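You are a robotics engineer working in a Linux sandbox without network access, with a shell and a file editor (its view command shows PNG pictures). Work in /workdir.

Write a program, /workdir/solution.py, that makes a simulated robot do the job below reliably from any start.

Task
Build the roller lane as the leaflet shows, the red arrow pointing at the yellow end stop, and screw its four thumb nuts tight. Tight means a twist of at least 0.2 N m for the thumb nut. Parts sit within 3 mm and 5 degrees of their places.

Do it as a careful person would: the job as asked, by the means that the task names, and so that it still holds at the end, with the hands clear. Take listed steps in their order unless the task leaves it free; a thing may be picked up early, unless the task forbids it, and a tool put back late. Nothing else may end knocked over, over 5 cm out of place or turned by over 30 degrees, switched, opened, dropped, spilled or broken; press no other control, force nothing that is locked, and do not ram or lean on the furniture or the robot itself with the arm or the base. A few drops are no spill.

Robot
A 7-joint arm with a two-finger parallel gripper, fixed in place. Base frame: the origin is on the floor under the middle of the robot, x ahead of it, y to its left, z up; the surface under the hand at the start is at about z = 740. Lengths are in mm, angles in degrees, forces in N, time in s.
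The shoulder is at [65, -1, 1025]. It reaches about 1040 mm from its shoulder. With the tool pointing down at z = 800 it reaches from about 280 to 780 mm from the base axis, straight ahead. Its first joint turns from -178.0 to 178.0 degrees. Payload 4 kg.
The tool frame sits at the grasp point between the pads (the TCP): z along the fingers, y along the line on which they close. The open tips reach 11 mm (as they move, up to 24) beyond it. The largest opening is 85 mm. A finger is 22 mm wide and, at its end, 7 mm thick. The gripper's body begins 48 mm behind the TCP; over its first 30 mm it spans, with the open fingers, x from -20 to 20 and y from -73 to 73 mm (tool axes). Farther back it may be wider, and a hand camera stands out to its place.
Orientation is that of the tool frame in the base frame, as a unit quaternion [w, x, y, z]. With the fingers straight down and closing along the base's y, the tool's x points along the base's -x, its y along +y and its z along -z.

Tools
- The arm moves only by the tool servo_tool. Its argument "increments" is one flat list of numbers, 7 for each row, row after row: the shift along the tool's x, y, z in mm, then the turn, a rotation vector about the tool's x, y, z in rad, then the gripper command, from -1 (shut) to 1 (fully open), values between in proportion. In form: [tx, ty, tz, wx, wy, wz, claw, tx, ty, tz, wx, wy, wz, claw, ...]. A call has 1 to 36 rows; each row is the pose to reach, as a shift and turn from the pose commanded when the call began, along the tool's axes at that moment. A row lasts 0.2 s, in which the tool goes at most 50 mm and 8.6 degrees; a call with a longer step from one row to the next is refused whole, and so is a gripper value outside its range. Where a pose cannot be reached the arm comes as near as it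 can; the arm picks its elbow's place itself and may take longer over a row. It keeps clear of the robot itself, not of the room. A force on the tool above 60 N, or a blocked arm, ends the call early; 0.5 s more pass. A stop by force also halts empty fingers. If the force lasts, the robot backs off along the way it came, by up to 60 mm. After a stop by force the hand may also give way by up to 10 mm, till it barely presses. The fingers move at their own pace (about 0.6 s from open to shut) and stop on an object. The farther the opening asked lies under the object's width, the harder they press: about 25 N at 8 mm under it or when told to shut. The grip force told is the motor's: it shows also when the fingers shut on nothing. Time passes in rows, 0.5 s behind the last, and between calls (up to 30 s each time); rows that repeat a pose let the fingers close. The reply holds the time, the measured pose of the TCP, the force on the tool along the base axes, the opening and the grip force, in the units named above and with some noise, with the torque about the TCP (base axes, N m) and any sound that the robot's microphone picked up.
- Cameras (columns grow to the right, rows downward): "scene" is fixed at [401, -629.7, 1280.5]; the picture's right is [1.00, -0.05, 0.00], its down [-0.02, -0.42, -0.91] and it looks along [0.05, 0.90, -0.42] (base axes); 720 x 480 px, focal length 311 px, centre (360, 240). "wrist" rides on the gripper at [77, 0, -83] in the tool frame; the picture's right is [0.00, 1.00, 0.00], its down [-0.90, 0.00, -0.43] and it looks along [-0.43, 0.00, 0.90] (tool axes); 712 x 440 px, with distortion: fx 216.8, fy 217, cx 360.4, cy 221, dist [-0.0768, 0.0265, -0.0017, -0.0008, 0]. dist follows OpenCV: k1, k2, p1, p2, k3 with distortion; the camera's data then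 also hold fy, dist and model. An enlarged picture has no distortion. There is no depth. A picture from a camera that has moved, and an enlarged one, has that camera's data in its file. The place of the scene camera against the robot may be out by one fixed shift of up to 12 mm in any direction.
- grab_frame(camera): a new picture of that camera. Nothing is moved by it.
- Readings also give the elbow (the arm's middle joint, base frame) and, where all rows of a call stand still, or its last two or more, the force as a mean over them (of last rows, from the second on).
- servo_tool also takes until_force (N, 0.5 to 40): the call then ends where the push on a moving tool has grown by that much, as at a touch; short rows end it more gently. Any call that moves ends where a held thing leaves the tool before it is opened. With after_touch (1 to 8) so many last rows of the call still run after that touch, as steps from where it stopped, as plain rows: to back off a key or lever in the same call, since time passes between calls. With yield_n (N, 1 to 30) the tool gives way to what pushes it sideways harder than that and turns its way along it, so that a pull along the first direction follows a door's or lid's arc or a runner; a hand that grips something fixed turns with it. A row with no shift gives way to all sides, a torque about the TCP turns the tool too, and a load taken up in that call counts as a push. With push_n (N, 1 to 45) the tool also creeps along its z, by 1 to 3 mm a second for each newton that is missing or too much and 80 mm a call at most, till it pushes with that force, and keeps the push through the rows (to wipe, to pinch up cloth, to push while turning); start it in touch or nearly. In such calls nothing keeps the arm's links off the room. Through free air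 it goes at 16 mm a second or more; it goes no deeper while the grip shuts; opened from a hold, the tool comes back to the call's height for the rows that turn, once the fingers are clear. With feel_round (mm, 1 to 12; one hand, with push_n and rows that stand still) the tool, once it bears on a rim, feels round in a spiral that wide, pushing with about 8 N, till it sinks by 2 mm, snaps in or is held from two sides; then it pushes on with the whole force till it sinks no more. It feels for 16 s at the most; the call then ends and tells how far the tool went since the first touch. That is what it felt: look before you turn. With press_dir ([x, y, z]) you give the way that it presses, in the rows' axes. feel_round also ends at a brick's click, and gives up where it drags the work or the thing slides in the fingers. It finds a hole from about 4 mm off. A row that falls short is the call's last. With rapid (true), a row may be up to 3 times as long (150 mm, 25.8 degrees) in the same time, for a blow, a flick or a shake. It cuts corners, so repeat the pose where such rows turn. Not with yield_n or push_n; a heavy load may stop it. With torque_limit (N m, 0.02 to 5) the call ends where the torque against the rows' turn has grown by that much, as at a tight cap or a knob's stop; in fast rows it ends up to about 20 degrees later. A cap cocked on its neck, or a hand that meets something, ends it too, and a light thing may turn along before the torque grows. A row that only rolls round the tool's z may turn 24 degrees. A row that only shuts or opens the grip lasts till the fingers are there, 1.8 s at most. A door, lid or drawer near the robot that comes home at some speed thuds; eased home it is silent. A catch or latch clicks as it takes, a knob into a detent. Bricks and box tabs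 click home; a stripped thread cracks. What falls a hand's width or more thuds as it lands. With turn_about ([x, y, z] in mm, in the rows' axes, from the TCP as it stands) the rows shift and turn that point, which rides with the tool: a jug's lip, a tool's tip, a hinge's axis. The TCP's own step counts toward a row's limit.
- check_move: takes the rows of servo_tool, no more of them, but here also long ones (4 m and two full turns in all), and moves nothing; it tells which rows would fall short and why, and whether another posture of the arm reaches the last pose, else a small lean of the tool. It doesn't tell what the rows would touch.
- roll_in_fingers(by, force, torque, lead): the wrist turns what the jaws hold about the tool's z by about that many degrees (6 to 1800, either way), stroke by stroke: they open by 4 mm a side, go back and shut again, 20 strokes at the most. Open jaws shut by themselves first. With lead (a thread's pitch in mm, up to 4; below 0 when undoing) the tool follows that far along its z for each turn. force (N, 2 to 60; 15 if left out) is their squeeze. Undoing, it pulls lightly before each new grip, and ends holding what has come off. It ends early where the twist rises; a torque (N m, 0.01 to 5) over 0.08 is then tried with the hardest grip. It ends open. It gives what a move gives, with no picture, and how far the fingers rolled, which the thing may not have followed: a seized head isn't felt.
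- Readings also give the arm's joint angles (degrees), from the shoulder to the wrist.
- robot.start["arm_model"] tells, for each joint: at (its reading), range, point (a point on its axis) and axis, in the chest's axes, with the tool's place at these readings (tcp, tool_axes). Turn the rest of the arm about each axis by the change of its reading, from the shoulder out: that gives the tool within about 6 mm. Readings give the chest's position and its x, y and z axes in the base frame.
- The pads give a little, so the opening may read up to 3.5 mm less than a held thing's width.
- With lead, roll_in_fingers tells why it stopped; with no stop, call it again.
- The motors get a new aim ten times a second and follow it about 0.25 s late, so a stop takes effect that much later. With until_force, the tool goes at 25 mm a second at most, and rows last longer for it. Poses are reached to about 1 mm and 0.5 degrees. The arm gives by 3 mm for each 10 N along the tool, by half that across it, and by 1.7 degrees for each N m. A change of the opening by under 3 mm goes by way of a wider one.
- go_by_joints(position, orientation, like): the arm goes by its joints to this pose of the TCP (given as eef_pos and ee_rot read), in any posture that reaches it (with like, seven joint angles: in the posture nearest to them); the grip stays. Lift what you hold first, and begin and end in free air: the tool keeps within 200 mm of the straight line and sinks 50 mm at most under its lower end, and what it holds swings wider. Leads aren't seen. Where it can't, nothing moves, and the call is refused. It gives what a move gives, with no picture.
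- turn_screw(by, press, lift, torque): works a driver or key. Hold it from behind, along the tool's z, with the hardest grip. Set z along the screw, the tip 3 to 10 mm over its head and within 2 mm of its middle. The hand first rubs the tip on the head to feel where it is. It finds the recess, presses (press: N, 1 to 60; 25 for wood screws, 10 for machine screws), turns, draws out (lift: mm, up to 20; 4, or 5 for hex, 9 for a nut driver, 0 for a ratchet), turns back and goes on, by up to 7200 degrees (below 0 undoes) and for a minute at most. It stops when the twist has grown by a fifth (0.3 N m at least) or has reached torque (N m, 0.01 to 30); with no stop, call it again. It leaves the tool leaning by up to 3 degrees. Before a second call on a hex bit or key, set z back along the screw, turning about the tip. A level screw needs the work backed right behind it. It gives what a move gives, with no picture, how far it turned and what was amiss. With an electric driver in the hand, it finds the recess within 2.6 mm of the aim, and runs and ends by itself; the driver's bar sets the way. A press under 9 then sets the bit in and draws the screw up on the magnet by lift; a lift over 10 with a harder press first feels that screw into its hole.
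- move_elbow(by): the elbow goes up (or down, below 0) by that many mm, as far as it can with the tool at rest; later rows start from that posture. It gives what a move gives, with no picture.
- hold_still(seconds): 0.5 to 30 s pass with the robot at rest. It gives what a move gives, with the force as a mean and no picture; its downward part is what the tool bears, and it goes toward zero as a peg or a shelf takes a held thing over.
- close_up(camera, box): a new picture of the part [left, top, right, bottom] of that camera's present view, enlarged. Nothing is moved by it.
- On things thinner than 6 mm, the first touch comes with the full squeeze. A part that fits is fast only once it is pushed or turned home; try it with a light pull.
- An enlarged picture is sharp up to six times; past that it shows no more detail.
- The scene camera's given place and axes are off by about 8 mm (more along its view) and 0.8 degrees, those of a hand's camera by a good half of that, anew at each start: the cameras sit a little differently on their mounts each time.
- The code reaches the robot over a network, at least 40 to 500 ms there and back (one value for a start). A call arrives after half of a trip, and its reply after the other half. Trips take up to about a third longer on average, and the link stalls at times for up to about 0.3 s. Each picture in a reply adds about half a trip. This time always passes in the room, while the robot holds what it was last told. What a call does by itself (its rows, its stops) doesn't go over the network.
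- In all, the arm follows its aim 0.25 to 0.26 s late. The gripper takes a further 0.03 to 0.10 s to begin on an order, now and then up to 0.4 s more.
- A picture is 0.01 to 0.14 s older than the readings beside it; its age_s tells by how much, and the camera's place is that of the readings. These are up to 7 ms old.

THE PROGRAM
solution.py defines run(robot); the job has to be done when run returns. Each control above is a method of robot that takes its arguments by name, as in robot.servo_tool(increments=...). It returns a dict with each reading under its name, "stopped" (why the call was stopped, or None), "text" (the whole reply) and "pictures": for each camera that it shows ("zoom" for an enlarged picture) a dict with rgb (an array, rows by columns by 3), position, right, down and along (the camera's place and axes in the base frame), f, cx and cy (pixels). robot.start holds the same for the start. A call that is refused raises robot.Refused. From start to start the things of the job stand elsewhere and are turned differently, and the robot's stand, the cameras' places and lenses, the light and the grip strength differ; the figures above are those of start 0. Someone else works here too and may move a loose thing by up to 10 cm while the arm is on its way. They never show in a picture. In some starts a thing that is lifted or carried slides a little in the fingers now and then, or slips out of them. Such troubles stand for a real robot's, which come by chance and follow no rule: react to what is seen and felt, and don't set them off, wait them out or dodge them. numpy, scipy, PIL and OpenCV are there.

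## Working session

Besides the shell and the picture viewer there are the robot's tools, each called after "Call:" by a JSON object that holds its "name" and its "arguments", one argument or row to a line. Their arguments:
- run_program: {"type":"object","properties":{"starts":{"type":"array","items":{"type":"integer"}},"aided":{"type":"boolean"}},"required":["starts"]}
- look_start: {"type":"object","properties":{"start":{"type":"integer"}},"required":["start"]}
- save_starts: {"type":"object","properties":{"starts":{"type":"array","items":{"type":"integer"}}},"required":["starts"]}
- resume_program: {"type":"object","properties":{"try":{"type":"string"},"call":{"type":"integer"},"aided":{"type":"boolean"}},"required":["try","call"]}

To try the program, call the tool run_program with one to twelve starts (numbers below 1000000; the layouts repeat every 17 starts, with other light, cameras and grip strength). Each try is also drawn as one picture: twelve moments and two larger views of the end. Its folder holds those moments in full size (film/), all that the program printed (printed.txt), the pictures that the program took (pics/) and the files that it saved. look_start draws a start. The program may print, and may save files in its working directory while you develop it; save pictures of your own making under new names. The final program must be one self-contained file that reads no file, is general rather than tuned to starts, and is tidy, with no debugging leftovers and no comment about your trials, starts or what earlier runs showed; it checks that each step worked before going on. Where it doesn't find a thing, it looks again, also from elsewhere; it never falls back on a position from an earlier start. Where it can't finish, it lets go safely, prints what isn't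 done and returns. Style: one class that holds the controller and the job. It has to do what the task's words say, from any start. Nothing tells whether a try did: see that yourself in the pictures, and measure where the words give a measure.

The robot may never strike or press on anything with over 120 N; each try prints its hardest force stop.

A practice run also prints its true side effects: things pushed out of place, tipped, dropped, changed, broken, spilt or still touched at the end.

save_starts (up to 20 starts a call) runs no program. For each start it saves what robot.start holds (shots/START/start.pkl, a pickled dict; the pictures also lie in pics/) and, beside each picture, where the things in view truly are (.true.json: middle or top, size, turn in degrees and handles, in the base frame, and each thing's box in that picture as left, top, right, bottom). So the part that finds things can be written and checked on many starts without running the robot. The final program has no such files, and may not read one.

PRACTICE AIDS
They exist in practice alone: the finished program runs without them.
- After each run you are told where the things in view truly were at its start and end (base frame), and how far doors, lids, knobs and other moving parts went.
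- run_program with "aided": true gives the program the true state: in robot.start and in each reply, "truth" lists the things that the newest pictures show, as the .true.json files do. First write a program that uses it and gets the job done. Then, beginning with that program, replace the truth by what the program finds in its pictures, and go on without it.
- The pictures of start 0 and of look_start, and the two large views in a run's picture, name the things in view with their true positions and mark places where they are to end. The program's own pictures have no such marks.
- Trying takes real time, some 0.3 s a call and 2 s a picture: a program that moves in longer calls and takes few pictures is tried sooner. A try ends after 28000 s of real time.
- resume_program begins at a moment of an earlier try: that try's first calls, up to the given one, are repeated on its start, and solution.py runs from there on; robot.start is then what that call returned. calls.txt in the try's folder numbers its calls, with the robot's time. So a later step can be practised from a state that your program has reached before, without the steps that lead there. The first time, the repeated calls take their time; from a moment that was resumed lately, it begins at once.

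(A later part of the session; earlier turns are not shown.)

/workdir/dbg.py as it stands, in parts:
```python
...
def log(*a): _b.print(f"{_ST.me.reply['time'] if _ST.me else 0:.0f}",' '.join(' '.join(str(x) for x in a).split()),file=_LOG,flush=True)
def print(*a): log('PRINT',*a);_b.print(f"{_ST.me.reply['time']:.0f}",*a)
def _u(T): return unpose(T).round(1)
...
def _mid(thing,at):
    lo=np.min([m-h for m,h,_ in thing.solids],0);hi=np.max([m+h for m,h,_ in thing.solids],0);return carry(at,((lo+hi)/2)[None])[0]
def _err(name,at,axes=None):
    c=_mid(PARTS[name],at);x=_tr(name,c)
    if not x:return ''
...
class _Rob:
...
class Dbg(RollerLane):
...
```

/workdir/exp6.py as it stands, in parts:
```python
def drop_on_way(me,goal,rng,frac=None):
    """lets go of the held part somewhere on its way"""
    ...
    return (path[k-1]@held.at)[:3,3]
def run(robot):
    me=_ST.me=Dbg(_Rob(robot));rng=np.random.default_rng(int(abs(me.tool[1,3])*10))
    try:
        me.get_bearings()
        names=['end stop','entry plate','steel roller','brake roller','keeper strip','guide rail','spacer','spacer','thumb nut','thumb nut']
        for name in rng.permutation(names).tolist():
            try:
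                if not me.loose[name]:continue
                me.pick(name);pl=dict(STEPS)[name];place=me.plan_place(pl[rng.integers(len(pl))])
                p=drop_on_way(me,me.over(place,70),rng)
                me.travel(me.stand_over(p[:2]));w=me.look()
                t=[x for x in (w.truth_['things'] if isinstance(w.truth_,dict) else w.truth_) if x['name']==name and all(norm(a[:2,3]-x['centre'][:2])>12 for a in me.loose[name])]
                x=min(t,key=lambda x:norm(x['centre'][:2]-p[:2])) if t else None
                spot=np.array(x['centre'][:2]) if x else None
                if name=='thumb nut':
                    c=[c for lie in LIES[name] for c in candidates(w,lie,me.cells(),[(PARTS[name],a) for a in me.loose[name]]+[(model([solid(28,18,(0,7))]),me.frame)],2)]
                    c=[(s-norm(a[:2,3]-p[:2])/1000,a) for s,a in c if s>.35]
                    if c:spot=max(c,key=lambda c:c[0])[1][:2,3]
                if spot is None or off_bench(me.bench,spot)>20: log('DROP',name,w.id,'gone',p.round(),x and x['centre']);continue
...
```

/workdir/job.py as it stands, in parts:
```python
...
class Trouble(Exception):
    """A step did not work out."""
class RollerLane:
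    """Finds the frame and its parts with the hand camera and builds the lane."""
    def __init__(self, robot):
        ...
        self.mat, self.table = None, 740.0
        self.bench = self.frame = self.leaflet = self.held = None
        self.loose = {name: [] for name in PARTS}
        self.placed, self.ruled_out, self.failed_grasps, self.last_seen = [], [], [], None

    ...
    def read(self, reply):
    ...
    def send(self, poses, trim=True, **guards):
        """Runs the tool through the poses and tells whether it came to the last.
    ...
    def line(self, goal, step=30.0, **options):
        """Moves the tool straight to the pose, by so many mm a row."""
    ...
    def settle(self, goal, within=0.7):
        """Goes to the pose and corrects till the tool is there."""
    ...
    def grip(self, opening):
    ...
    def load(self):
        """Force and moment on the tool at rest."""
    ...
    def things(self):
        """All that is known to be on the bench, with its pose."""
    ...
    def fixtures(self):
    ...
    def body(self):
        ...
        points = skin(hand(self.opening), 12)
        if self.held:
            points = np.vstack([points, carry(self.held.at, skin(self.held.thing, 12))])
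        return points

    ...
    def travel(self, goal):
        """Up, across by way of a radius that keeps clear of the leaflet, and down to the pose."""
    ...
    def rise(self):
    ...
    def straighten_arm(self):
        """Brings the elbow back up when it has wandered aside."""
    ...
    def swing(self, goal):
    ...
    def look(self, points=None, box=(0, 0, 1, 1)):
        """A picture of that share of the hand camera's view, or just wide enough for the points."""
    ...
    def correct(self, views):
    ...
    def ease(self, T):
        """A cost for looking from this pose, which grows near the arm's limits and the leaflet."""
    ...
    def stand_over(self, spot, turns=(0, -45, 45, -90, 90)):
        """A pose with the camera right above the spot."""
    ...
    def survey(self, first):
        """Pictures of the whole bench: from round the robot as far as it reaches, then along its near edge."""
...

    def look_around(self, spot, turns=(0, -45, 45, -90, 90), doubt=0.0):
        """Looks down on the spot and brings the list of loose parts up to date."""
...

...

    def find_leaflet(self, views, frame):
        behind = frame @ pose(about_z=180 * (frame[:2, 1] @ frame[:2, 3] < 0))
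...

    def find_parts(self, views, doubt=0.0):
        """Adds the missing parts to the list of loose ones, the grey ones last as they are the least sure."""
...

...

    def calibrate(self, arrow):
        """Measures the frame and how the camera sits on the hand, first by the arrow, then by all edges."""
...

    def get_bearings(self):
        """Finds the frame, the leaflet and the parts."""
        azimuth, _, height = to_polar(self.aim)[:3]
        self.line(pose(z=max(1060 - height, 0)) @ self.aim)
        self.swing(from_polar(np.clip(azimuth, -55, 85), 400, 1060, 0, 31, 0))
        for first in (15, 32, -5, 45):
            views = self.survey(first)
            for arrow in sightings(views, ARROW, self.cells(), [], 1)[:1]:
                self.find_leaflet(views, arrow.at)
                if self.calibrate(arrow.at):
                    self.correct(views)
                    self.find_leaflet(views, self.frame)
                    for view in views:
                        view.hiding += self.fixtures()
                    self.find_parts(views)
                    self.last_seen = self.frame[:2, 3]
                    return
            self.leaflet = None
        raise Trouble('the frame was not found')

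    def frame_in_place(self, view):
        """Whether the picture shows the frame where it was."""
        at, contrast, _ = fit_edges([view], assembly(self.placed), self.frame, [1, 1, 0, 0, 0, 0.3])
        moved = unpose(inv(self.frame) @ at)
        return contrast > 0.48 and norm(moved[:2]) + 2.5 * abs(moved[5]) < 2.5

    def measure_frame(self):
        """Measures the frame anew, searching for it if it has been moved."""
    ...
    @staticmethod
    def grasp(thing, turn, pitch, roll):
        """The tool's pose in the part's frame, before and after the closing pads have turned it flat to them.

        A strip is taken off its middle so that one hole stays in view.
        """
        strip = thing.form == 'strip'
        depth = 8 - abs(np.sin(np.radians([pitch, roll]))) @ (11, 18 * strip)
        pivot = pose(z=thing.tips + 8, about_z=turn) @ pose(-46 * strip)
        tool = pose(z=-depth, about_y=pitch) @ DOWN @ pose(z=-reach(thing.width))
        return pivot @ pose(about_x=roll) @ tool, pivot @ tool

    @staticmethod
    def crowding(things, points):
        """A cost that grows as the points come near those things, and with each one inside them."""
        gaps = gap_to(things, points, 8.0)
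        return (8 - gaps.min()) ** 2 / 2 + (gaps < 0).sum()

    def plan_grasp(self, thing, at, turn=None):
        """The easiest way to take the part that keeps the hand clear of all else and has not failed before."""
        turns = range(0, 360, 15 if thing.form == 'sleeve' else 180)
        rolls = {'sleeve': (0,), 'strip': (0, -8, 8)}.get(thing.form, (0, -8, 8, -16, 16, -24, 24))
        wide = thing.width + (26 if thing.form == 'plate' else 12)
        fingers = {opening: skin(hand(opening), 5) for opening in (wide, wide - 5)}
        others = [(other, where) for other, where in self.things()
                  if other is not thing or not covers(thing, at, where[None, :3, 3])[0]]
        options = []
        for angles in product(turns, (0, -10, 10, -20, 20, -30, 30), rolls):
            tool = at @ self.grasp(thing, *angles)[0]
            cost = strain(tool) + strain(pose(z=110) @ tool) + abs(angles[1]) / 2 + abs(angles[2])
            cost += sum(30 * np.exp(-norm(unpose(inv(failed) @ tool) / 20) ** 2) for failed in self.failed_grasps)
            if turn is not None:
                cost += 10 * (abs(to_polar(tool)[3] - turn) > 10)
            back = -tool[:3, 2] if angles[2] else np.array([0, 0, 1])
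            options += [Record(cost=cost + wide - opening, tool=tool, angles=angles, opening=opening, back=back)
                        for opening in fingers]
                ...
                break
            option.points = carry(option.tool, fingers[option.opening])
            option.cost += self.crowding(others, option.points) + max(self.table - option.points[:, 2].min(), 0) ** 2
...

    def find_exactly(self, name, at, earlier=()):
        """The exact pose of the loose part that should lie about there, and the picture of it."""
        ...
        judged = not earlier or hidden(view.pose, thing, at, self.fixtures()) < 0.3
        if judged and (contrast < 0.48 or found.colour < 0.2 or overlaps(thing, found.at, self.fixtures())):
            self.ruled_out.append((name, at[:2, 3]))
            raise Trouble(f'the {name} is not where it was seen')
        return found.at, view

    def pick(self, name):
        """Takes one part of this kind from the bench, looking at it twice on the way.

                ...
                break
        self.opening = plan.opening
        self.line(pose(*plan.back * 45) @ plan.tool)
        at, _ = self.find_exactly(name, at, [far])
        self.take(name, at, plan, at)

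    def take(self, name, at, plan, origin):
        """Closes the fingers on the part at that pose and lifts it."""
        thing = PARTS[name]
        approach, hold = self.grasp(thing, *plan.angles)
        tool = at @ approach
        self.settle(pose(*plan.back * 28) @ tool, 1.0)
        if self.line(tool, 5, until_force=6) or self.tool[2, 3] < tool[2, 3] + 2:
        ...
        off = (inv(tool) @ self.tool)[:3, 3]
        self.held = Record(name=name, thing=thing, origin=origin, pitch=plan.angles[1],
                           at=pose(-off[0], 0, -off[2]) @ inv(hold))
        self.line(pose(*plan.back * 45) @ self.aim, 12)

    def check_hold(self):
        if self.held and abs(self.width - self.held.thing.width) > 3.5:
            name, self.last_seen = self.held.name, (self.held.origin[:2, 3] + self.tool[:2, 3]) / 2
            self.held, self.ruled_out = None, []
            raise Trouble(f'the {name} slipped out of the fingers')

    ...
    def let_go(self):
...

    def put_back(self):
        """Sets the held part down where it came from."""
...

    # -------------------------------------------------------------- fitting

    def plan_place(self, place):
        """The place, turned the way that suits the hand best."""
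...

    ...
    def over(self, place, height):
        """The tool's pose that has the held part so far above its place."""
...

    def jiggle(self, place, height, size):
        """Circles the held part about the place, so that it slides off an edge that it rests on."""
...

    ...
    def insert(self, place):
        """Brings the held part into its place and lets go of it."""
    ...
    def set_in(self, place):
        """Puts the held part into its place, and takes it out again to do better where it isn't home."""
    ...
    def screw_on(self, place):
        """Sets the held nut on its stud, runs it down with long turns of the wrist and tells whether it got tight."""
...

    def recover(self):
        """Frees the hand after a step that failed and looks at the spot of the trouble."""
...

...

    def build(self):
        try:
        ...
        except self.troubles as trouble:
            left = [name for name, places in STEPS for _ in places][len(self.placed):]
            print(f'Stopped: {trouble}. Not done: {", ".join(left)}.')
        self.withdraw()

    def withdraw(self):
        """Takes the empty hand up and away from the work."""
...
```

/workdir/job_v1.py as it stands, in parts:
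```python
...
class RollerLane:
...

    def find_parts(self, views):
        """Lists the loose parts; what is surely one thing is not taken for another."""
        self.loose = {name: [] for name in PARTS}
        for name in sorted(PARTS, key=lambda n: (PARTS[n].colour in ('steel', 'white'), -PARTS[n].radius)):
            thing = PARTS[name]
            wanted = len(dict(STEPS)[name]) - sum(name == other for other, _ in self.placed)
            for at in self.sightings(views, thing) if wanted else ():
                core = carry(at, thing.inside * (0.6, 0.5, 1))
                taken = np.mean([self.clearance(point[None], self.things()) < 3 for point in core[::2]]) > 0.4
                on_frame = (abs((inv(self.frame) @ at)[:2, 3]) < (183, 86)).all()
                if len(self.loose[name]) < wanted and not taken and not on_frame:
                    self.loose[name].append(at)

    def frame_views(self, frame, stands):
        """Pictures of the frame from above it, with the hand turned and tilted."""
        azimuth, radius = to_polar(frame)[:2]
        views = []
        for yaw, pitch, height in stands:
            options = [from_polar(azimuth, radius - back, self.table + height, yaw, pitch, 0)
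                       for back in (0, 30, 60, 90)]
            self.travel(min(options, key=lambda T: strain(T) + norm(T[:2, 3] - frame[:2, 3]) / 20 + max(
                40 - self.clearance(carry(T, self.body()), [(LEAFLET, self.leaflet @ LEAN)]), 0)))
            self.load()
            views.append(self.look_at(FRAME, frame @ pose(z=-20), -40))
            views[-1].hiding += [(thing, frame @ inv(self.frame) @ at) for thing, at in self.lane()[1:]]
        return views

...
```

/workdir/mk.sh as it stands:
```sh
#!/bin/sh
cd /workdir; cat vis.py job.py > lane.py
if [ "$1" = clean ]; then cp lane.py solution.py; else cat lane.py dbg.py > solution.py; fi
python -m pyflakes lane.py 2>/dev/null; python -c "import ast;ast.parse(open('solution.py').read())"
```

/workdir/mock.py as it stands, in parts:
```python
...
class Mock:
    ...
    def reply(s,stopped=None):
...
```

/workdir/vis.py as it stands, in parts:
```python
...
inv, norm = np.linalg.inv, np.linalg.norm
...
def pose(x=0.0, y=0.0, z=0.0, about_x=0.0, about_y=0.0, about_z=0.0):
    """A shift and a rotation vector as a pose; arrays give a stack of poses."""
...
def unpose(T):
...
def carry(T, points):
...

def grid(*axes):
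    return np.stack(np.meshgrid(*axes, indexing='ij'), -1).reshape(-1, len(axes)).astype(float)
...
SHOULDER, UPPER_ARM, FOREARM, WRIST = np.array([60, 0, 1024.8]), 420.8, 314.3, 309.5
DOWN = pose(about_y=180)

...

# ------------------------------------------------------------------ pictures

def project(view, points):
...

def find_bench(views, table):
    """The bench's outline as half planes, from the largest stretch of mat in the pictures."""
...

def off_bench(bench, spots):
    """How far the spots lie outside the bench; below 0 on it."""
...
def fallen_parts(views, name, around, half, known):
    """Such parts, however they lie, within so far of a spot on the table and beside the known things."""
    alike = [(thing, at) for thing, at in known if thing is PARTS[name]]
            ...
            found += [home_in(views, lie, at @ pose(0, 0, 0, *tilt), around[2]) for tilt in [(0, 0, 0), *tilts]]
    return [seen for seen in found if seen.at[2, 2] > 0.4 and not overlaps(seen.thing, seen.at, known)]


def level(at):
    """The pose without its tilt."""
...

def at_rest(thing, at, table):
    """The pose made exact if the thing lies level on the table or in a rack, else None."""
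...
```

```bash
cd /workdir && python - <<'E'
s=open('job.py').read()
def rep(a,b):
    global s
    assert s.count(a)==1,(s.count(a),a)
    s=s.replace(a,b)
def cut(a,b): return s[s.index(a):s.index(b)]
rep("self.bench = self.frame = self.leaflet = self.held = None","self.bench = self.bare = self.frame = self.leaflet = self.held = None")
rep("self.placed, self.ruled_out, self.failed_grasps, self.last_seen = [], [], [], None","self.placed, self.failed_grasps, self.last_seen = [], [], None")
rep(cut("    def look_around(","    def find_leaflet("),'')
rep(cut("    def find_parts(","    def calibrate("),'''    def find_parts(self, views):
        """Lists the loose parts, the grey ones last as they are the least sure."""
        for name in sorted(PARTS, key=lambda n: (PARTS[n].colour in ('steel', 'dark', 'white'), -PARTS[n].radius)):
            thing, loose, wanted = PARTS[name], self.loose[name], len(dict(STEPS)[name])
            for seen in sightings(views, thing, self.cells(), self.things(), wanted):
                sure = seen.score > (0.72 if thing.colour == 'steel' else 0.88)
                if len(loose) < wanted and sure and not overlaps(thing, seen.at, self.things()):
                    loose.append(seen.at)

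    def views_of(self, at, points, stands):
        """Pictures of the points from above that pose, with the hand turned and tilted as far as it is easy."""
        azimuth, radius = to_polar(at)[:2]
        views = []
        for yaw, pitch, height in stands:
            options = [(back / 20 + up / 15 + 20 * less,
                        from_polar(azimuth, radius - back, self.table + height + up, yaw * (1 - less), pitch, 0))
                       for back, up, less in product((0, -40, 30, 60, 90, 150, 220), (0, 50, 110), (0, 0.3))]
            self.travel(min(options, key=lambda option: option[0] + self.ease(option[1]))[1])
            self.load()
            views.append(self.look(points))
        return views

    def frame_views(self, frame, stands):
        return self.views_of(frame, carry(frame @ pose(z=-20), corners_of(FRAME, -40)), stands)

''')
rep(cut("    def get_bearings(","    def frame_in_place("),'''    def get_bearings(self):
        """Finds the frame, the leaflet and the parts."""
        azimuth, _, height = to_polar(self.aim)[:3]
        self.line(pose(z=max(1060 - height, 0)) @ self.aim)
        self.swing(from_polar(np.clip(azimuth, -55, 85), 400, 1060, 0, 31, 0))
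        for first in (15, 32, -5, 45):
            try:
                views = self.survey(first)
                for arrow in sightings(views, ARROW, self.cells(), [], 1)[:2]:
                    self.find_leaflet(views, arrow.at)
                    if self.calibrate(arrow.at):
                        return self.take_stock(views)
            except self.troubles as trouble:
                print(trouble)
            self.leaflet = None
        raise Trouble('the frame was not found')

    def take_stock(self, views):
        """Goes over the pictures of the bench again, now that the camera is measured."""
        self.correct(views)
        self.find_leaflet(views, self.frame)
        self.bare, self.last_seen = bare_mat(views[::3], self.table), self.frame[:2, 3]
        for view in views:
            view.hiding += self.fixtures()
        self.find_parts(views)

''')
rep('''            option.points = carry(option.tool, fingers[option.opening])''','''            option.points = carry(option.tool, fingers[option.opening])''')
rep(cut("    def plan_grasp(","    def find_exactly("),'''    def besides(self, at):
        """All known things but the part at that pose."""
        return [(thing, where) for thing, where in self.things()
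                if thing.colour is None or norm(where[:3, 3] - at[:3, 3]) > 8]

    def plan_grasp(self, thing, at, turn=None):
        """The easiest way to take the part that keeps the hand clear of all else and has not failed before."""
        turns = range(0, 360, 15 if thing.form == 'sleeve' else 180)
        rolls = {'sleeve': (0,), 'strip': (0, -8, 8)}.get(thing.form, (0, -8, 8, -16, 16, -24, 24))
        wide = thing.width + (26 if thing.form == 'plate' else 12)
        fingers = {opening: skin(hand(opening), 5) for opening in (wide, wide - 5)}
        others, options = self.besides(at), []
        for angles in product(turns, (0, -10, 10, -20, 20, -30, 30), rolls):
            approach, hold = self.grasp(thing, *angles)
            tool = at @ approach
            cost = strain(tool) + strain(pose(z=110) @ tool) + abs(angles[1]) / 2 + abs(angles[2])
            cost += sum(30 * np.exp(-norm(unpose(inv(failed) @ tool) / 20) ** 2) for failed in self.failed_grasps)
            if turn is not None:
                cost += 10 * (abs(to_polar(tool)[3] - turn) > 10)
            options += [Record(cost=cost + wide - opening, tool=tool, approach=approach, hold=hold, pitch=angles[1],
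                               opening=opening, back=-tool[:3, 2] if abs(tool[2, 1]) > 0.05 else UP)
                        for opening in fingers]
        best = None
        for option in sorted(options, key=lambda o: o.cost):
            if best and option.cost >= best.cost:
                break
            option.points = carry(option.tool, fingers[option.opening])
            option.cost += self.crowding(others, option.points) + max(self.table - option.points[:, 2].min(), 0) ** 2
            option.cost += 12 * hidden(pose(z=45) @ option.tool @ self.camera.mount, thing, at, self.fixtures())
            best = option if not best or option.cost < best.cost else best
        return best

''')
rep('''        if judged and (contrast < 0.48 or found.colour < 0.2 or overlaps(thing, found.at, self.fixtures())):
            self.ruled_out.append((name, at[:2, 3]))
            raise Trouble(f'the {name} is not where it was seen')
''','''        if judged and (contrast < 0.48 or found.colour < 0.2 or overlaps(thing, found.at, self.fixtures())):
            raise Trouble(f'the {name} is not where it was seen')
        if judged and name == 'thumb nut' and colour_share(view, 'red', found.at, circle(6.2, 16)) < 0.6:
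            raise Trouble(f'the {name} is not the right way up')
''')
rep('''        self.take(name, at, plan, at)

    def take(self, name, at, plan, origin):
        """Closes the fingers on the part at that pose and lifts it."""
        thing = PARTS[name]
        approach, hold = self.grasp(thing, *plan.angles)
        tool = at @ approach
''','''        self.take(name, thing, at, plan, at)

    def fetch(self, name, thing, at, plan, origin):
        """Goes to the part and takes it without a further look."""
        self.opening = plan.opening
        self.travel(pose(*plan.back * 45) @ at @ plan.approach)
        self.take(name, thing, at, plan, origin)

    def take(self, name, thing, at, plan, origin):
        """Closes the fingers on the part at that pose and lifts it; origin is where it may be set down."""
        tool = at @ plan.approach
''')
rep('''origin=origin, pitch=plan.angles[1],
                           at=pose(-off[0], 0, -off[2]) @ inv(hold))''','''origin=origin, pitch=plan.pitch,
                           at=pose(-off[0], 0, -off[2]) @ inv(plan.hold))''')
rep('''            name, self.last_seen = self.held.name, (self.held.origin[:2, 3] + self.tool[:2, 3]) / 2
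            self.held, self.ruled_out = None, []
''','''            back = self.last_seen - self.tool[:2, 3]
            self.last_seen = self.tool[:2, 3] + back * 100 / max(norm(back), 200)
            name, self.held = self.held.name, None
''')
rep(cut("    def put_back(","    # -------------------------------------------------------------- fitting"),'''    def set_down(self):
        """Sets the held part down on the place kept for it."""
        origin = self.held.origin
        down = origin @ inv(self.held.at)
        self.travel(pose(z=30) @ down)
        self.last_seen = origin[:2, 3]
        self.line(pose(z=-4) @ down, 2, until_force=4)
        self.let_go()
        self.line(pose(z=30) @ self.aim, 10)
        self.rise()

    # -------------------------------------------------------------- lost and fallen parts

    def study(self, name, spot, half):
        """Looks from three sides for a part of this kind within so far of the spot, however it may lie."""
        self.straighten_arm()
        around, wide = np.r_[spot, self.table], half + 20 + PARTS[name].radius * (half < 100)
        self.opening = 85.0
        views = self.views_of(pose(*around), around + grid([-wide, wide], [-wide, wide], [0, 50]),
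                              [(0, 10, 170), (-100, 10, 170), (100, 10, 170)])
        self.bare |= bare_mat(views, self.table)
        for view in views:
            view.hiding += self.fixtures()
        known = self.things() + [(PARTS[other], self.frame @ place) for other, place in self.placed]
        found = [seen for seen in fallen_parts(views, name, around, half, known) if seen.score > 0.58]
        return sorted(found, key=lambda seen: -seen.score)

    def search(self, name):
        """Looks for one more such part, first where the last was seen, and makes it ready to be picked."""
        spots = sorted(self.cells(220, 80)[:, :2], key=lambda spot: norm(spot - self.last_seen))
        for spot in [self.last_seen] + spots + [spot + 110 for spot in spots]:
            if off_bench(self.bench, spot) < 80 and norm(spot - SHOULDER[:2]) < 1000:
                for seen in self.study(name, spot, 160)[:2]:
                    if self.rescue(name, seen.at[:2, 3]):
                        return True
        return False

    def rescue(self, name, spot):
        """Gets the part near the spot to lie the right way up on the bench, and tells whether it does."""
        self.last_seen, moved = spot, False
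        for _ in range(10):
            found = self.study(name, self.last_seen, 45 if moved else 20)
            if not found:
                return False
            lie, at, self.last_seen = found[0].thing, found[0].at, found[0].at[:2, 3]
            rest = at_rest(lie, at, self.table)
            if lie is PARTS[name] and rest is not None and (found[0].colour > 0.3 or moved):
                self.loose[name].append(rest)
                return True
            try:
                if lie is PARTS[name] or rest is None or self.want_of_room(lie, rest, self.righting(lie)) > 25:
                    plan = self.plan_grasp(lie, at)
                    self.fetch(name, lie, at, plan, self.clear_spot(lie, plan))
                    self.set_down()
                elif lie.form == 'on side':
                    self.tip_over(lie, at)
                else:
                    self.tumble(name, lie, rest)
            except self.troubles as trouble:
                print(trouble)
                self.free_hand()
            moved = True
        return False

    @staticmethod
    def corner_grasp(lie):
        """A slanting grasp on a spacer or nut, and the quarter turn about its lower edge that the grasp allows."""
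        low = corners_of(lie, 0).min(0)
        edge = pose(low[0], 0, low[2])
        tool = edge @ pose(10.4, 0, 8.4, about_y=38) @ attitude(180) @ pose(z=-reach(lie.width))
        return tool, edge @ pose(about_y=-90) @ inv(edge)

    @staticmethod
    def tipping_arc(lie, at):
        """Poses of the shut hand whose tip pulls the top of the part's ridge over the ridge's foot."""
        middle, half, _ = lie.ridge
        foot, top = carry(at, middle + half * [(0, -1, -1), (0, 1, 1)])
        ground = level(pose(*foot - at[:3, 3]) @ at)
        lever = carry(inv(ground), top[None])[0]
        angles = np.linspace(np.degrees(np.arctan2(lever[2], lever[1])), 158, 14)
        leans = np.interp(angles, (90, 110, 150), (-20, -15, 15))
        tips = pose(0, norm(lever) * np.cos(np.radians(angles)), norm(lever) * np.sin(np.radians(angles)), leans)
        return ground @ tips @ pose(y=-6) @ attitude(90) @ pose(z=-reach(0))

    def righting(self, lie):
        """The hand's openings and poses, in the part's frame, with which a part that lies like this is set right."""
        if any(lie is part for part in PARTS.values()):
            return []
        if lie.form == 'on side':
            return [(0, tool) for tool in self.tipping_arc(lie, np.eye(4))[[0, -1]]]
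        tool, turn = self.corner_grasp(lie)
        return [(lie.width + 12, T) for T in (tool, turn @ tool)]

    def want_of_room(self, lie, at, uses):
        """A cost for working on the part at that pose: for the arm's strain and for all that is in the way."""
        tools = [at @ tool for _, tool in uses]
        part = carry(at, skin(lie, 12))
        points = np.vstack([part] + [carry(tool, skin(hand(opening), 12)) for (opening, _), tool in zip(uses, tools)])
        low = points[(points[:, 2] < self.table + 25) & (distance(lie.solids, carry(inv(at), points), 30) > 12)]
        return (sum(strain(tool) + strain(pose(z=110) @ tool) for tool in tools) / 2
                + self.crowding(self.things(), points) + 30 * (room_on(self.bare, low) < 1).sum() / (len(low) + 1))

    def clear_spot(self, lie, plan):
        """A pose on the bare mat in which to set down a part that is held like this, with room to set it right."""
        spots = grid(span(1200, 10), span(1200, 10), [self.table + 10])
        bare = self.bare & (gap_to(self.things(), spots, 15.0) > 12).reshape(self.bare.shape)
        cells = self.cells(20, -30)
        places = pose(*grid(np.arange(len(cells)), range(0, 360, 30)).T * 0, 0)
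        return places

''')
rep('''                self.opening = plan.opening
                self.travel(pose(*plan.back * 45) @ plan.tool)
                self.take(name, at, plan, origin)
''','''                self.fetch(name, PARTS[name], at, plan, origin)
''')
rep(cut("        cells = self.cells(20, -30)\n","    # -------------------------------------------------------------- fitting"),'''        cells = self.cells(20, -30) + (0, 0, lie.rests[-1])
        places = np.vstack([pose(*cells.T, 0, 0, turn) for turn in range(0, 360, 30)])
        room = room_on(bare, carry(places, skin(lie, 12)[::3])).min(1)
        reach_out = norm(places[:, :2, 3] - SHOULDER[:2], axis=1)
        costs = (np.maximum(55 - room, 0) ** 2 / 60 + 100 * (room < 10) + np.maximum(abs(reach_out - 520) - 150, 0) / 10
                 + norm(places[:, :2, 3] - self.last_seen, axis=1) / 100)
        uses, best = [(plan.opening, plan.hold)] + self.righting(lie), (np.inf, None)
        for k in np.argsort(costs)[:600]:
            if costs[k] < best[0]:
                best = min(best, (costs[k] + self.want_of_room(lie, places[k], uses), k))
        return places[best[1]]

    def tumble(self, name, lie, at):
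        """Gives a spacer or nut a quarter turn: takes it with the hand slanting one way, sets it down the other."""
        tool, turn = self.corner_grasp(lie)
        plan = Record(approach=tool, hold=tool, pitch=0, opening=lie.width + 12, back=UP)
        self.fetch(name, lie, at, plan, at @ turn)
        self.set_down()

    def tip_over(self, lie, at):
        """Stands a plate on its foot, or lays a strip on its face, with the tips of the shut fingers."""
        arc, self.opening = self.tipping_arc(lie, at), 0.0
        self.travel(pose(z=40) @ arc[0])
        self.settle(pose(z=12) @ arc[0])
        if not self.line(pose(z=-6) @ arc[0], 1.5, until_force=3):
            self.send(pose(z=np.clip(self.tool[2, 3] - arc[0, 2, 3], -4, 2) - 1.5) @ arc, trim=False)
        self.line(self.aim @ pose(-12, 0, -25), 8)
        self.rise()

''')
rep(cut("    def recover(","    def build("),'''    def free_hand(self):
        """Takes the hand up after a step that failed, and sets down what it still holds."""
        for _ in range(3):
            try:
                self.rise()
                if self.held:
                    self.set_down()
                return
            except self.troubles as trouble:
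                print(trouble)

    def fit(self, name, place):
        """Puts one part in its place, with more tries where a step fails, and tells whether it is there."""
        for attempt in range(12):
            try:
                if attempt or not self.loose[name]:
                    self.search(name)
                if not self.loose[name]:
                    return False
                self.pick(name)
                if name == 'thumb nut':
                    return self.screw_on(place)
                self.set_in(place)
                return True
            except self.troubles as trouble:
                print(trouble)
                self.free_hand()
        return False

''')
rep('''            if self.held:
                self.put_back()
            self.grip(max''','''            self.free_hand()
            self.grip(max''')
open('job.py','w').write(s)

s=open('vis.py').read()
rep("DOWN = pose(about_y=180)","DOWN, UP = pose(about_y=180), np.array([0, 0, 1.0])")
rep(cut("def find_bench(","def off_bench("),'''def bare_mat(views, table):
    """Where the pictures show the mat, as a map of 10 mm squares round the robot."""
    spots = grid(span(1200, 10), span(1200, 10), [table])
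    mat = np.max([lookup(colour_map(view, 'mat'), project(view, spots)) for view in views], 0)
    return mat.reshape(241, 241) > 0.6


def room_on(bare, points):
    """How far the bare mat reaches around each point."""
    room = 10 * cv2.distanceTransform(bare.astype(np.uint8), cv2.DIST_L2, 3)
    return lookup(room, points[..., 1::-1] / 10 + 120) if points.size else np.zeros(0)


def find_bench(views, table):
    """The bench's outline as half planes, from the largest stretch of mat in the pictures."""
    mat = cv2.morphologyEx(bare_mat(views, table).astype(np.uint8), cv2.MORPH_OPEN, np.ones((4, 4)))
    patches = cv2.connectedComponents(cv2.dilate(mat, np.ones((9, 9))))[1] * mat
    if not patches.any():
        return np.array([[0, 0, -100.0]])
    return ConvexHull(10 * np.argwhere(patches == np.bincount(patches.ravel())[1:].argmax() + 1) - 1200).equations


''')
open('vis.py','w').write(s)
E
./mk.sh; grep -n "stand_over\|pictures_from\|ruled_out\|angles" job.py dbg.py | cut -c1-120
```

```text
job.py:28:        self.reply, self.width, self.joints = reply, reply['width'], np.array(reply['joint angles'])
job.py:182:    def pictures_from(self, stand):
job.py:192:    def stand_over(self, spot, turns=(0, -45, 45, -90, 90)):
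job.py:213:            views += self.pictures_from(from_polar(azimuth, 400, 1035, 0, 31, 0))
job.py:222:            views += self.pictures_from(self.stand_over((edge @ pose(-40, 160 * side))[:2, 3], [-90 * side]))
job.py:381:        for angles in product(turns, (0, -10, 10, -20, 20, -30, 30), rolls):
job.py:382:            approach, hold = self.grasp(thing, *angles)
job.py:384:            cost = strain(tool) + strain(pose(z=110) @ tool) + abs(angles[1]) / 2 + abs(angles[2])
job.py:388:            options += [Record(cost=cost + wide - opening, tool=tool, approach=approach, hold=hold, pitch=ang
job.py:568:        angles = np.linspace(np.degrees(np.arctan2(lever[2], lever[1])), 158, 14)
job.py:569:        leans = np.interp(angles, (90, 110, 150), (-20, -15, 15))
job.py:570:        tips = pose(0, norm(lever) * np.cos(np.radians(angles)), norm(lever) * np.sin(np.radians(angles)), le
dbg.py:92:        if turn is not None:log('  plan',p.angles,p.opening,f'{p.cost:.0f}')
```

```bash
cd /workdir && python - <<'E'
s=open('job.py').read()
def rep(a,b):
    global s
    assert s.count(a)==1,(s.count(a),a)
    s=s.replace(a,b)
def cut(a,b): return s[s.index(a):s.index(b)]
rep(cut("    def study(","    # -------------------------------------------------------------- fitting"),'''    def study(self, name, spot, half):
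        """Looks from three sides for parts of this kind within so far of the spot, however they may lie."""
        self.straighten_arm()
        around, wide, self.opening = np.r_[spot, self.table], min(half + 20 + PARTS[name].radius, 190), 85.0
        views = self.views_of(pose(*around), around + grid([-wide, wide], [-wide, wide], [0, 50]),
                              [(0, 10, 170), (-100, 10, 170), (100, 10, 170)])
        self.bare |= bare_mat(views, self.table)
        for view in views:
            view.hiding += self.fixtures()
        known = self.things() + [(PARTS[other], self.frame @ place) for other, place in self.placed]
        return fallen_parts(views, name, around, half, known)

    def search(self, name):
        """Looks for one more such part, first where the last was seen, and makes it ready to be picked."""
        spots = sorted(self.cells(220, 80)[:, :2], key=lambda spot: norm(spot - self.last_seen))
        for spot in [self.last_seen] + spots + [spot + 110 for spot in spots]:
            if off_bench(self.bench, spot) < 80 and norm(spot - SHOULDER[:2]) < 1000:
                try:
                    if any(self.rescue(name, seen.at[:2, 3]) for seen in self.study(name, spot, 160)[:2]):
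                        return
                except self.troubles as trouble:
                    print(trouble)
                    self.free_hand()

    def rescue(self, name, spot):
        """Gets the part at the spot to lie the right way up on the bench, and tells whether it does."""
        self.last_seen = spot
        for attempt in range(10):
            found = self.study(name, self.last_seen, 60 if attempt else 20)
            if not found:
                return False
            lie, at, self.last_seen = found[0].thing, found[0].at, found[0].at[:2, 3]
            rest = at_rest(lie, at, self.table)
            if lie is PARTS[name] and rest is not None and (found[0].colour > 0.3 or attempt):
                self.loose[name].append(rest)
                return True
            try:
                if lie is PARTS[name] or rest is None or self.want_of_room(lie, rest) > 25:
                    plan = self.plan_grasp(lie, at)
                    self.fetch(name, lie, at, plan, self.clear_spot(lie, plan))
                    self.set_down()
                elif lie.form == 'on side':
                    self.tip_over(lie, at)
                else:
                    self.tumble(name, lie, rest)
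            except self.troubles as trouble:
                print(trouble)
                self.free_hand()
        return False

    def want_of_room(self, lie, at, uses=()):
        """A cost for setting right a part that lies like this, and for these further openings and poses of the hand."""
        if lie.form == 'on side':
            uses = [*uses, *((0, tool) for tool in tipping_arc(lie, at)[[0, -1]])]
        elif not any(lie is part for part in PARTS.values()):
            tool, turn = corner_grasp(lie)
            uses = [*uses, (lie.width + 12, at @ tool), (lie.width + 12, at @ turn @ tool)]
        points = np.vstack([carry(at, skin(lie, 12))] + [carry(tool, skin(hand(gap), 12)) for gap, tool in uses])
        cluttered = (points[:, 2] < self.table + 25) & (gap_to([(lie, at)], points) > 12) & (room_on(self.bare, points) < 1)
        return (sum(strain(tool) + strain(pose(z=110) @ tool) for _, tool in uses) / 2
                + self.crowding(self.things(), points) + 2 * cluttered.sum())

    def clear_spot(self, lie, plan):
        """A pose on the bare mat in which to set down a part that is taken like this, with room to set it right."""
        free = gap_to(self.things(), grid(span(1200, 10), span(1200, 10), [self.table + 10])) > 12
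        cells = self.cells(20, -30) + (0, 0, lie.rests[-1])
        places = np.vstack([pose(*cells.T, 0, 0, turn) for turn in range(0, 360, 30)])
        room = room_on(self.bare & free.reshape(self.bare.shape), carry(places, skin(lie, 12)[::3])).min(1)
        out, away = (norm(places[:, :2, 3] - spot, axis=1) for spot in (SHOULDER[:2], self.last_seen))
        costs = np.maximum(55 - room, 0) ** 2 / 60 + 100 * (room < 10) + np.maximum(abs(out - 520) - 150, 0) / 10
        best = np.inf, 0
        for cost, k in sorted(zip(costs + away / 100, range(len(places))))[:800]:
            if cost < best[0]:
                best = min(best, (cost + self.want_of_room(lie, places[k], [(plan.opening, places[k] @ plan.hold)]), k))
        return places[best[1]]

    def tumble(self, name, lie, at):
        """Gives a spacer or nut a quarter turn: takes it with the hand slanting one way, sets it down the other."""
        tool, turn = corner_grasp(lie)
        self.fetch(name, lie, at, Record(approach=tool, hold=tool, pitch=0, opening=lie.width + 12, back=UP), at @ turn)
        self.set_down()

    def tip_over(self, lie, at):
        """Stands a plate on its foot, or lays a strip on its face, with the tips of the shut fingers."""
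        arc, self.opening = tipping_arc(lie, at), 0.0
        self.travel(pose(z=40) @ arc[0])
        self.settle(pose(z=12) @ arc[0])
        if not self.line(pose(z=-6) @ arc[0], 1.5, until_force=3):
            self.send(pose(z=np.clip(self.tool[2, 3] - arc[0, 2, 3], -4, 2) - 1.5) @ arc, trim=False)
        self.line(pose(*25 * UP - 12 * at[:3, 1]) @ self.aim, 8)
        self.rise()

''')
rep("                if attempt or not self.loose[name]:\n","                if not self.loose[name] or attempt and len(self.loose[name]) < self.to_do().count(name):\n")
rep('''            left = [name for name, places in STEPS for _ in places][len(self.placed):]
            print(f'Stopped: {trouble}. Not done: {", ".join(left)}.')''','''            print(f'Stopped: {trouble}. Not done: {", ".join(self.to_do())}.')''')
rep("    def fit(self, name, place):",'''    def to_do(self):
        return [name for name, places in STEPS for _ in places][len(self.placed):]

    def fit(self, name, place):''')
rep(cut("    @staticmethod\n    def grasp(","    @staticmethod\n    def crowding("),'')
rep("approach, hold = self.grasp(thing, *angles)","approach, hold = grasp(thing, *angles)")
rep('''    def stand_over(self, spot, turns=(0, -45, 45, -90, 90)):
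        """A pose with the camera right above the spot."""
        stands = []
        for turn, height in product(turns, (170, 240, 310)):''','''    def stand_over(self, spot, turn):
        """A pose with the camera right above the spot."""
        stands = []
        for height in (170, 240, 310):''')
rep("[:2, 3], [-90 * side]))","[:2, 3], -90 * side))")
open('job.py','w').write(s)

s=open('vis.py').read()
rep('''# ------------------------------------------------------------------ pictures
''','''def grasp(thing, turn, pitch, roll):
    """The tool's pose in the part's frame, before and after the closing pads have turned it flat to them.

    A strip is taken off its middle so that one hole stays in view.
    """
    slim = thing.form == 'strip'
    depth = 8 - abs(np.sin(np.radians([pitch, roll]))) @ (11, 18 * slim)
    pivot = pose(z=thing.tips + 8, about_z=turn) @ pose(-46 * slim)
    tool = pose(z=-depth, about_y=pitch) @ DOWN @ pose(z=-reach(thing.width))
    return pivot @ pose(about_x=roll) @ tool, pivot @ tool


def corner_grasp(lie):
    """A slanting grasp on a spacer or nut, and the quarter turn about its lower edge that the grasp allows."""
    low = corners_of(lie, 0).min(0)
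    edge = pose(low[0], 0, low[2])
    tool = edge @ pose(10.4, 0, 8.4, about_y=38) @ attitude(180) @ pose(z=-reach(lie.width))
    return tool, edge @ pose(about_y=-90) @ inv(edge)


def tipping_arc(lie, at):
    """Poses of the shut hand whose tip pulls the top of the part's ridge over the ridge's foot."""
    middle, half, _ = lie.ridge
    foot, top = carry(at, middle + half * [(0, -1, -1), (0, 1, 1)])
    ground = level(pose(*foot - at[:3, 3]) @ at)
    lever = carry(inv(ground), top[None])[0, 1:]
    angles = np.linspace(heading(lever), 78 + heading(half[1:]), 14)
    y, z = norm(lever) * np.cos(np.radians(angles)), norm(lever) * np.sin(np.radians(angles))
    tips = ground @ pose(0, y, z, about_x=np.interp(angles, (90, 110, 150), (-20, -15, 15))) @ pose(y=-6)
    return min((tips @ attitude(yaw) @ pose(z=-reach(0)) for yaw in (90, -90)), key=lambda arc: strain(arc[7]))


# ------------------------------------------------------------------ pictures
''')
rep(cut("def level(at):","def at_rest("),'')
rep('''def grid(*axes):''','''def level(T):
    """The pose without its tilt."""
    return pose(*T[:3, 3], about_z=heading(T[:, 0]))


def grid(*axes):''')
rep("points[..., 1::-1] / 10 + 120) if points.size else np.zeros(0)","points[..., 1::-1] / 10 + 120)")
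rep('''    return [seen for seen in found if seen.at[2, 2] > 0.4 and not overlaps(seen.thing, seen.at, known)]
''','''    sure = []
    for seen in sorted(found, key=lambda seen: -seen.score):
        taken = known + [(other.thing, other.at) for other in sure]
        if seen.score > 0.58 and seen.at[2, 2] > 0.4 and not overlaps(seen.thing, seen.at, taken):
            sure.append(seen)
    return sure
''')
rep('''"""Such parts, however they lie, within so far of a spot on the table and beside the known things."""''','''"""Such parts, however they lie, within so far of a spot on the table, the likeliest first."""''')
open('vis.py','w').write(s)

s=open('dbg.py').read()
rep(cut("    def look_around(","    def jiggle("),'''    def study(s,name,spot,half):
        t=_time.process_time();F=super().study(name,spot,half)
        log('  study',_ST.n,np.round(spot),half,f'{_time.process_time()-t:.0f}s',*[f"| L{[l is f.thing for l in LIES[name]].index(True)} {f.score:.2f} c{f.colour:.1f} {(f.at[:3,3]-(0,0,s.table)).round()} t{np.degrees(np.arccos(min(f.at[2,2],1))):.0f}{' R'*(at_rest(f.thing,f.at,s.table) is not None)} {_err(name,f.at,thing=f.thing)}" for f in F[:2]]);return F
    def clear_spot(s,lie,plan):
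        t=_time.process_time();p=super().clear_spot(lie,plan);log('  clear_spot',_u(p)[[0,1,5]],f'grasp {plan.cost:.0f} room {s.want_of_room(lie,p,[(plan.opening,p@plan.hold)]):.0f} {_time.process_time()-t:.0f}s');return p
    def tumble(s,n,lie,at): log('  tumble',_ST.n,f'{s.want_of_room(lie,at):.0f}');super().tumble(n,lie,at)
    def tip_over(s,lie,at): log('  tip_over',_ST.n,f'{s.want_of_room(lie,level(at)):.0f}');super().tip_over(lie,at)
''')
rep("def _err(name,at,axes=None):\n    c=_mid(PARTS[name],at)","def _err(name,at,axes=None,thing=None):\n    c=_mid(thing or PARTS[name],at)")
rep("log('  plan',p.angles,","log('  plan',to_polar(p.tool)[3:].round(),")
open('dbg.py','w').write(s)
E
./mk.sh
python - <<'E'
s=open('/workdir/exp6.py').read()
s=s[:s.index('def run(')]+'''def run(robot):
    me=_ST.me=Dbg(_Rob(robot));rng=np.random.default_rng(int(abs(me.tool[1,3])*10)+SEED)
    try:
        me.get_bearings()
        for name in NAMES:
            try:
                if not me.loose[name]:continue
                me.pick(name);pl=dict(STEPS)[name];place=me.plan_place(pl[rng.integers(len(pl))])
                p=drop_on_way(me,me.over(place,70),rng,rng.uniform(.1,.8));me.last_seen=p[:2]
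                n=len(me.loose[name]);t=me.reply['time'];log('DROP',name,p.round(),'call',_ST.n)
                me.cells_=me.cells;me.cells=lambda pitch=20,margin=30:me.cells_(pitch,margin) if pitch<100 else np.array(sorted(me.cells_(pitch,margin),key=lambda c:norm(c[:2]-p[:2]))[:2])
                try: me.search(name)
                finally: del me.cells
                log('RESULT',name,len(me.loose[name])>n,round(me.reply['time']-t))
            except me.troubles as e: log('ERR',e);me.free_hand()
        me.withdraw()
    except Exception: log(_tb.format_exc());raise
'''
open('/workdir/exp7.py','w').write(s)
E
(cat lane.py dbg.py exp7.py; echo "SEED=1;NAMES=['end stop','entry plate','spacer','thumb nut','spacer','thumb nut','brake roller','guide rail']") > solution.py
cat > /tmp/t.py <<'E'
import sys;sys.path.insert(0,'/workdir')
from lane import *
import pickle,time,vt
class R:
    start=pickle.load(open('/workdir/shots/6/start.pkl','rb'));Refused=KeyError
for r in ['018_start120','018_start131','018_start125','018_start119']:
    me=RollerLane(R);I=vt.ids(r);k=[i for i in range(1,len(I)-1) if I[i]-I[i-1]>=2 and I[i+1]-I[i]>=2][0]
    V=[vt.lv(r,n) for n in I[:k]];L=vt.lv(r,I[-1]);me.camera.fix,me.camera.shift,me.frame,me.table=L.fix,L.shift,L.frame,L.table
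    for v in V:v.mat=L.mat
    me.bench=find_bench(V[:-6][::3],740);me.take_stock(V)
    print(r,sum(map(len,me.loose.values())),me.bare.sum())
    for n in LIES:
        for lie in LIES[n]:
            if n in('steel roller','keeper strip'):continue
            t=time.time();at=me.frame@pose(0,0,lie.rests[-1]+8,about_z=20);plan=me.plan_grasp(lie,at);p=me.clear_spot(lie,plan)
            print(' ',n[:3],lie.form,f'{plan.cost:.0f}',unpose(p)[[0,1,5]].round(),f'{me.want_of_room(lie,p,[(plan.opening,p@plan.hold)]):.0f}',f'{time.time()-t:.0f}s',end=';')
    print()
E
python /tmp/t.py | sed 's/  */ /g'
```

```text
018_start120 20 6260
 end plate 2 [ 360. -500. 120.] 0 0s; end on side 2 [ 340. -540. 90.] 3 0s; ent plate 2 [ 360. -500. 120.] 0 0s; ent on side 2 [ 340. -540. 90.] 3 0s; bra roller 2 [ 360. -500. 120.] 0 0s; spa sleeve 0 [ 360. -260. 90.] 0 0s; spa lying 5 [ 360. -580. -150.] 10 6s; gui strip 4 [ 340. -420. 90.] 1 0s; gui on side 3 [ 340. -420. 90.] 3 0s; thu sleeve 0 [ 340. -260. 90.] 0 0s; thu lying 4 [ 360. -580. -150.] 10 6s; thu sleeve 2 [ 380. -560. 30.] 9 6s;
018_start131 20 6091
 end plate 3 [580. 420. -30.] 1 0s; end on side 3 [680. -80. 0.] 3 0s; ent plate 3 [580. 420. -30.] 1 0s; ent on side 3 [680. -60. 0.] 3 0s; bra roller 3 [580. 420. -30.] 1 0s; spa sleeve 0 [520. 460. -30.] 0 0s; spa lying 5 [600. 380. 120.] 11 6s; gui strip 4 [580. 440. 150.] 2 0s; gui on side 4 [680. -20. 0.] 3 1s; thu sleeve 0 [520. 460. -30.] 0 0s; thu lying 4 [600. 380. 120.] 13 6s; thu sleeve 2 [ 700. -100. -90.] 13 6s;
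018_start125 20 5393
 end plate 2 [740. -60. -30.] 1 0s; end on side 2 [740. -20. 0.] 5 5s; ent plate 2 [740. -60. -30.] 0 0s; ent on side 2 [740. -20. 0.] 3 1s; bra roller 2 [740. -60. -30.] 0 0s; spa sleeve 0 [720. -20. -60.] 0 0s; spa lying 5 [720. -40. -90.] 8 3s; gui strip 4 [860. 340. 150.] 1000 2s; gui on side 3 [820. 320. 120.] 2025 4s; thu sleeve 0 [720. -20. -60.] 0 0s; thu lying 4 [720. -40. -90.] 8 3s; thu sleeve 2 [720. -40. -90.] 7 2s;
018_start119 20 6049
 end plate 3 [340. 340. 120.] 1 0s; end on side 3 [300. 340. 30.] 5 5s; ent plate 3 [340. 340. 120.] 1 0s; ent on side 3 [340. 340. -60.] 12 0s; bra roller 3 [340. 340. 120.] 1 0s; spa sleeve 0 [340. 320. -30.] 0 0s; spa lying 5 [ 700. -120. -90.] 52 5s; gui strip 4 [ 700. -100. -30.] 0 0s; gui on side 4 [ 700. -100. -30.] 4 0s; thu sleeve 0 [340. 340. -30.] 0 0s; thu lying 4 [ 700. -120. -90.] 47 5s; thu sleeve 2 [ 700. -120. -90.] 60 5s;
```

```bash
cd /workdir && ls && wc -l vis.py job.py dbg.py exp7.py && cat mk.sh lg.sh
```

```text
a1.py
a2.py
a3.py
a4.py
a5.py
a6.py
a7.py
a8.py
a9.py
b1.py
b2.py
b3.py
b4.py
b4_0.pkl
b4_1.pkl
b4_x.pkl
b4p.py
b5.py
b6.py
b7.py
cache
cal0.py
cal4.npy
cal4b.pkl
cal8.pkl
col.py
dbg.py
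drops.py
exp1.py
exp2.py
exp3.py
exp4.py
exp5.py
exp6.py
exp7.py
job.py
job_v1.py
job_v2.py
job_v3.py
job_v4.py
lane.py
lg.sh
m1.py
meas.py
meas2.py
mk.sh
mock.py
mont.py
pics
pk.py
prof
runs
shots
sk.py
sk2.py
solution.py
start0
t1.py
t2.py
t3.py
t4.py
t5.py
t6.py
tab.py
tab.txt
vis.py
vis_v2.py
vis_v3.py
vis_v4.py
vt.py
xlib.py
  774 vis.py
  803 job.py
  123 dbg.py
   30 exp7.py
 1730 total
#!/bin/sh
cd /workdir; cat vis.py job.py > lane.py
if [ "$1" = clean ]; then cp lane.py solution.py; else cat lane.py dbg.py > solution.py; fi
python -m pyflakes lane.py 2>/dev/null; python -c "import ast;ast.parse(open('solution.py').read())"
#!/bin/sh
# lg.sh RUN FROM TO [mv] : condensed log
if [ -n "$4" ]; then P='^$'; else P=' mv \| load '; fi
awk -v a=${2:-0} -v b=${3:-99999} '$1>=a && $1<=b' /workdir/runs/$1/log.txt | grep -v "$P" | sed 's/stopped in row \([0-9]*\).*/stop\1/; s/TRUE-off/T/; s/frame_in_place/fip/; s/\[ /[/g' | cut -c1-${W:-150}
```

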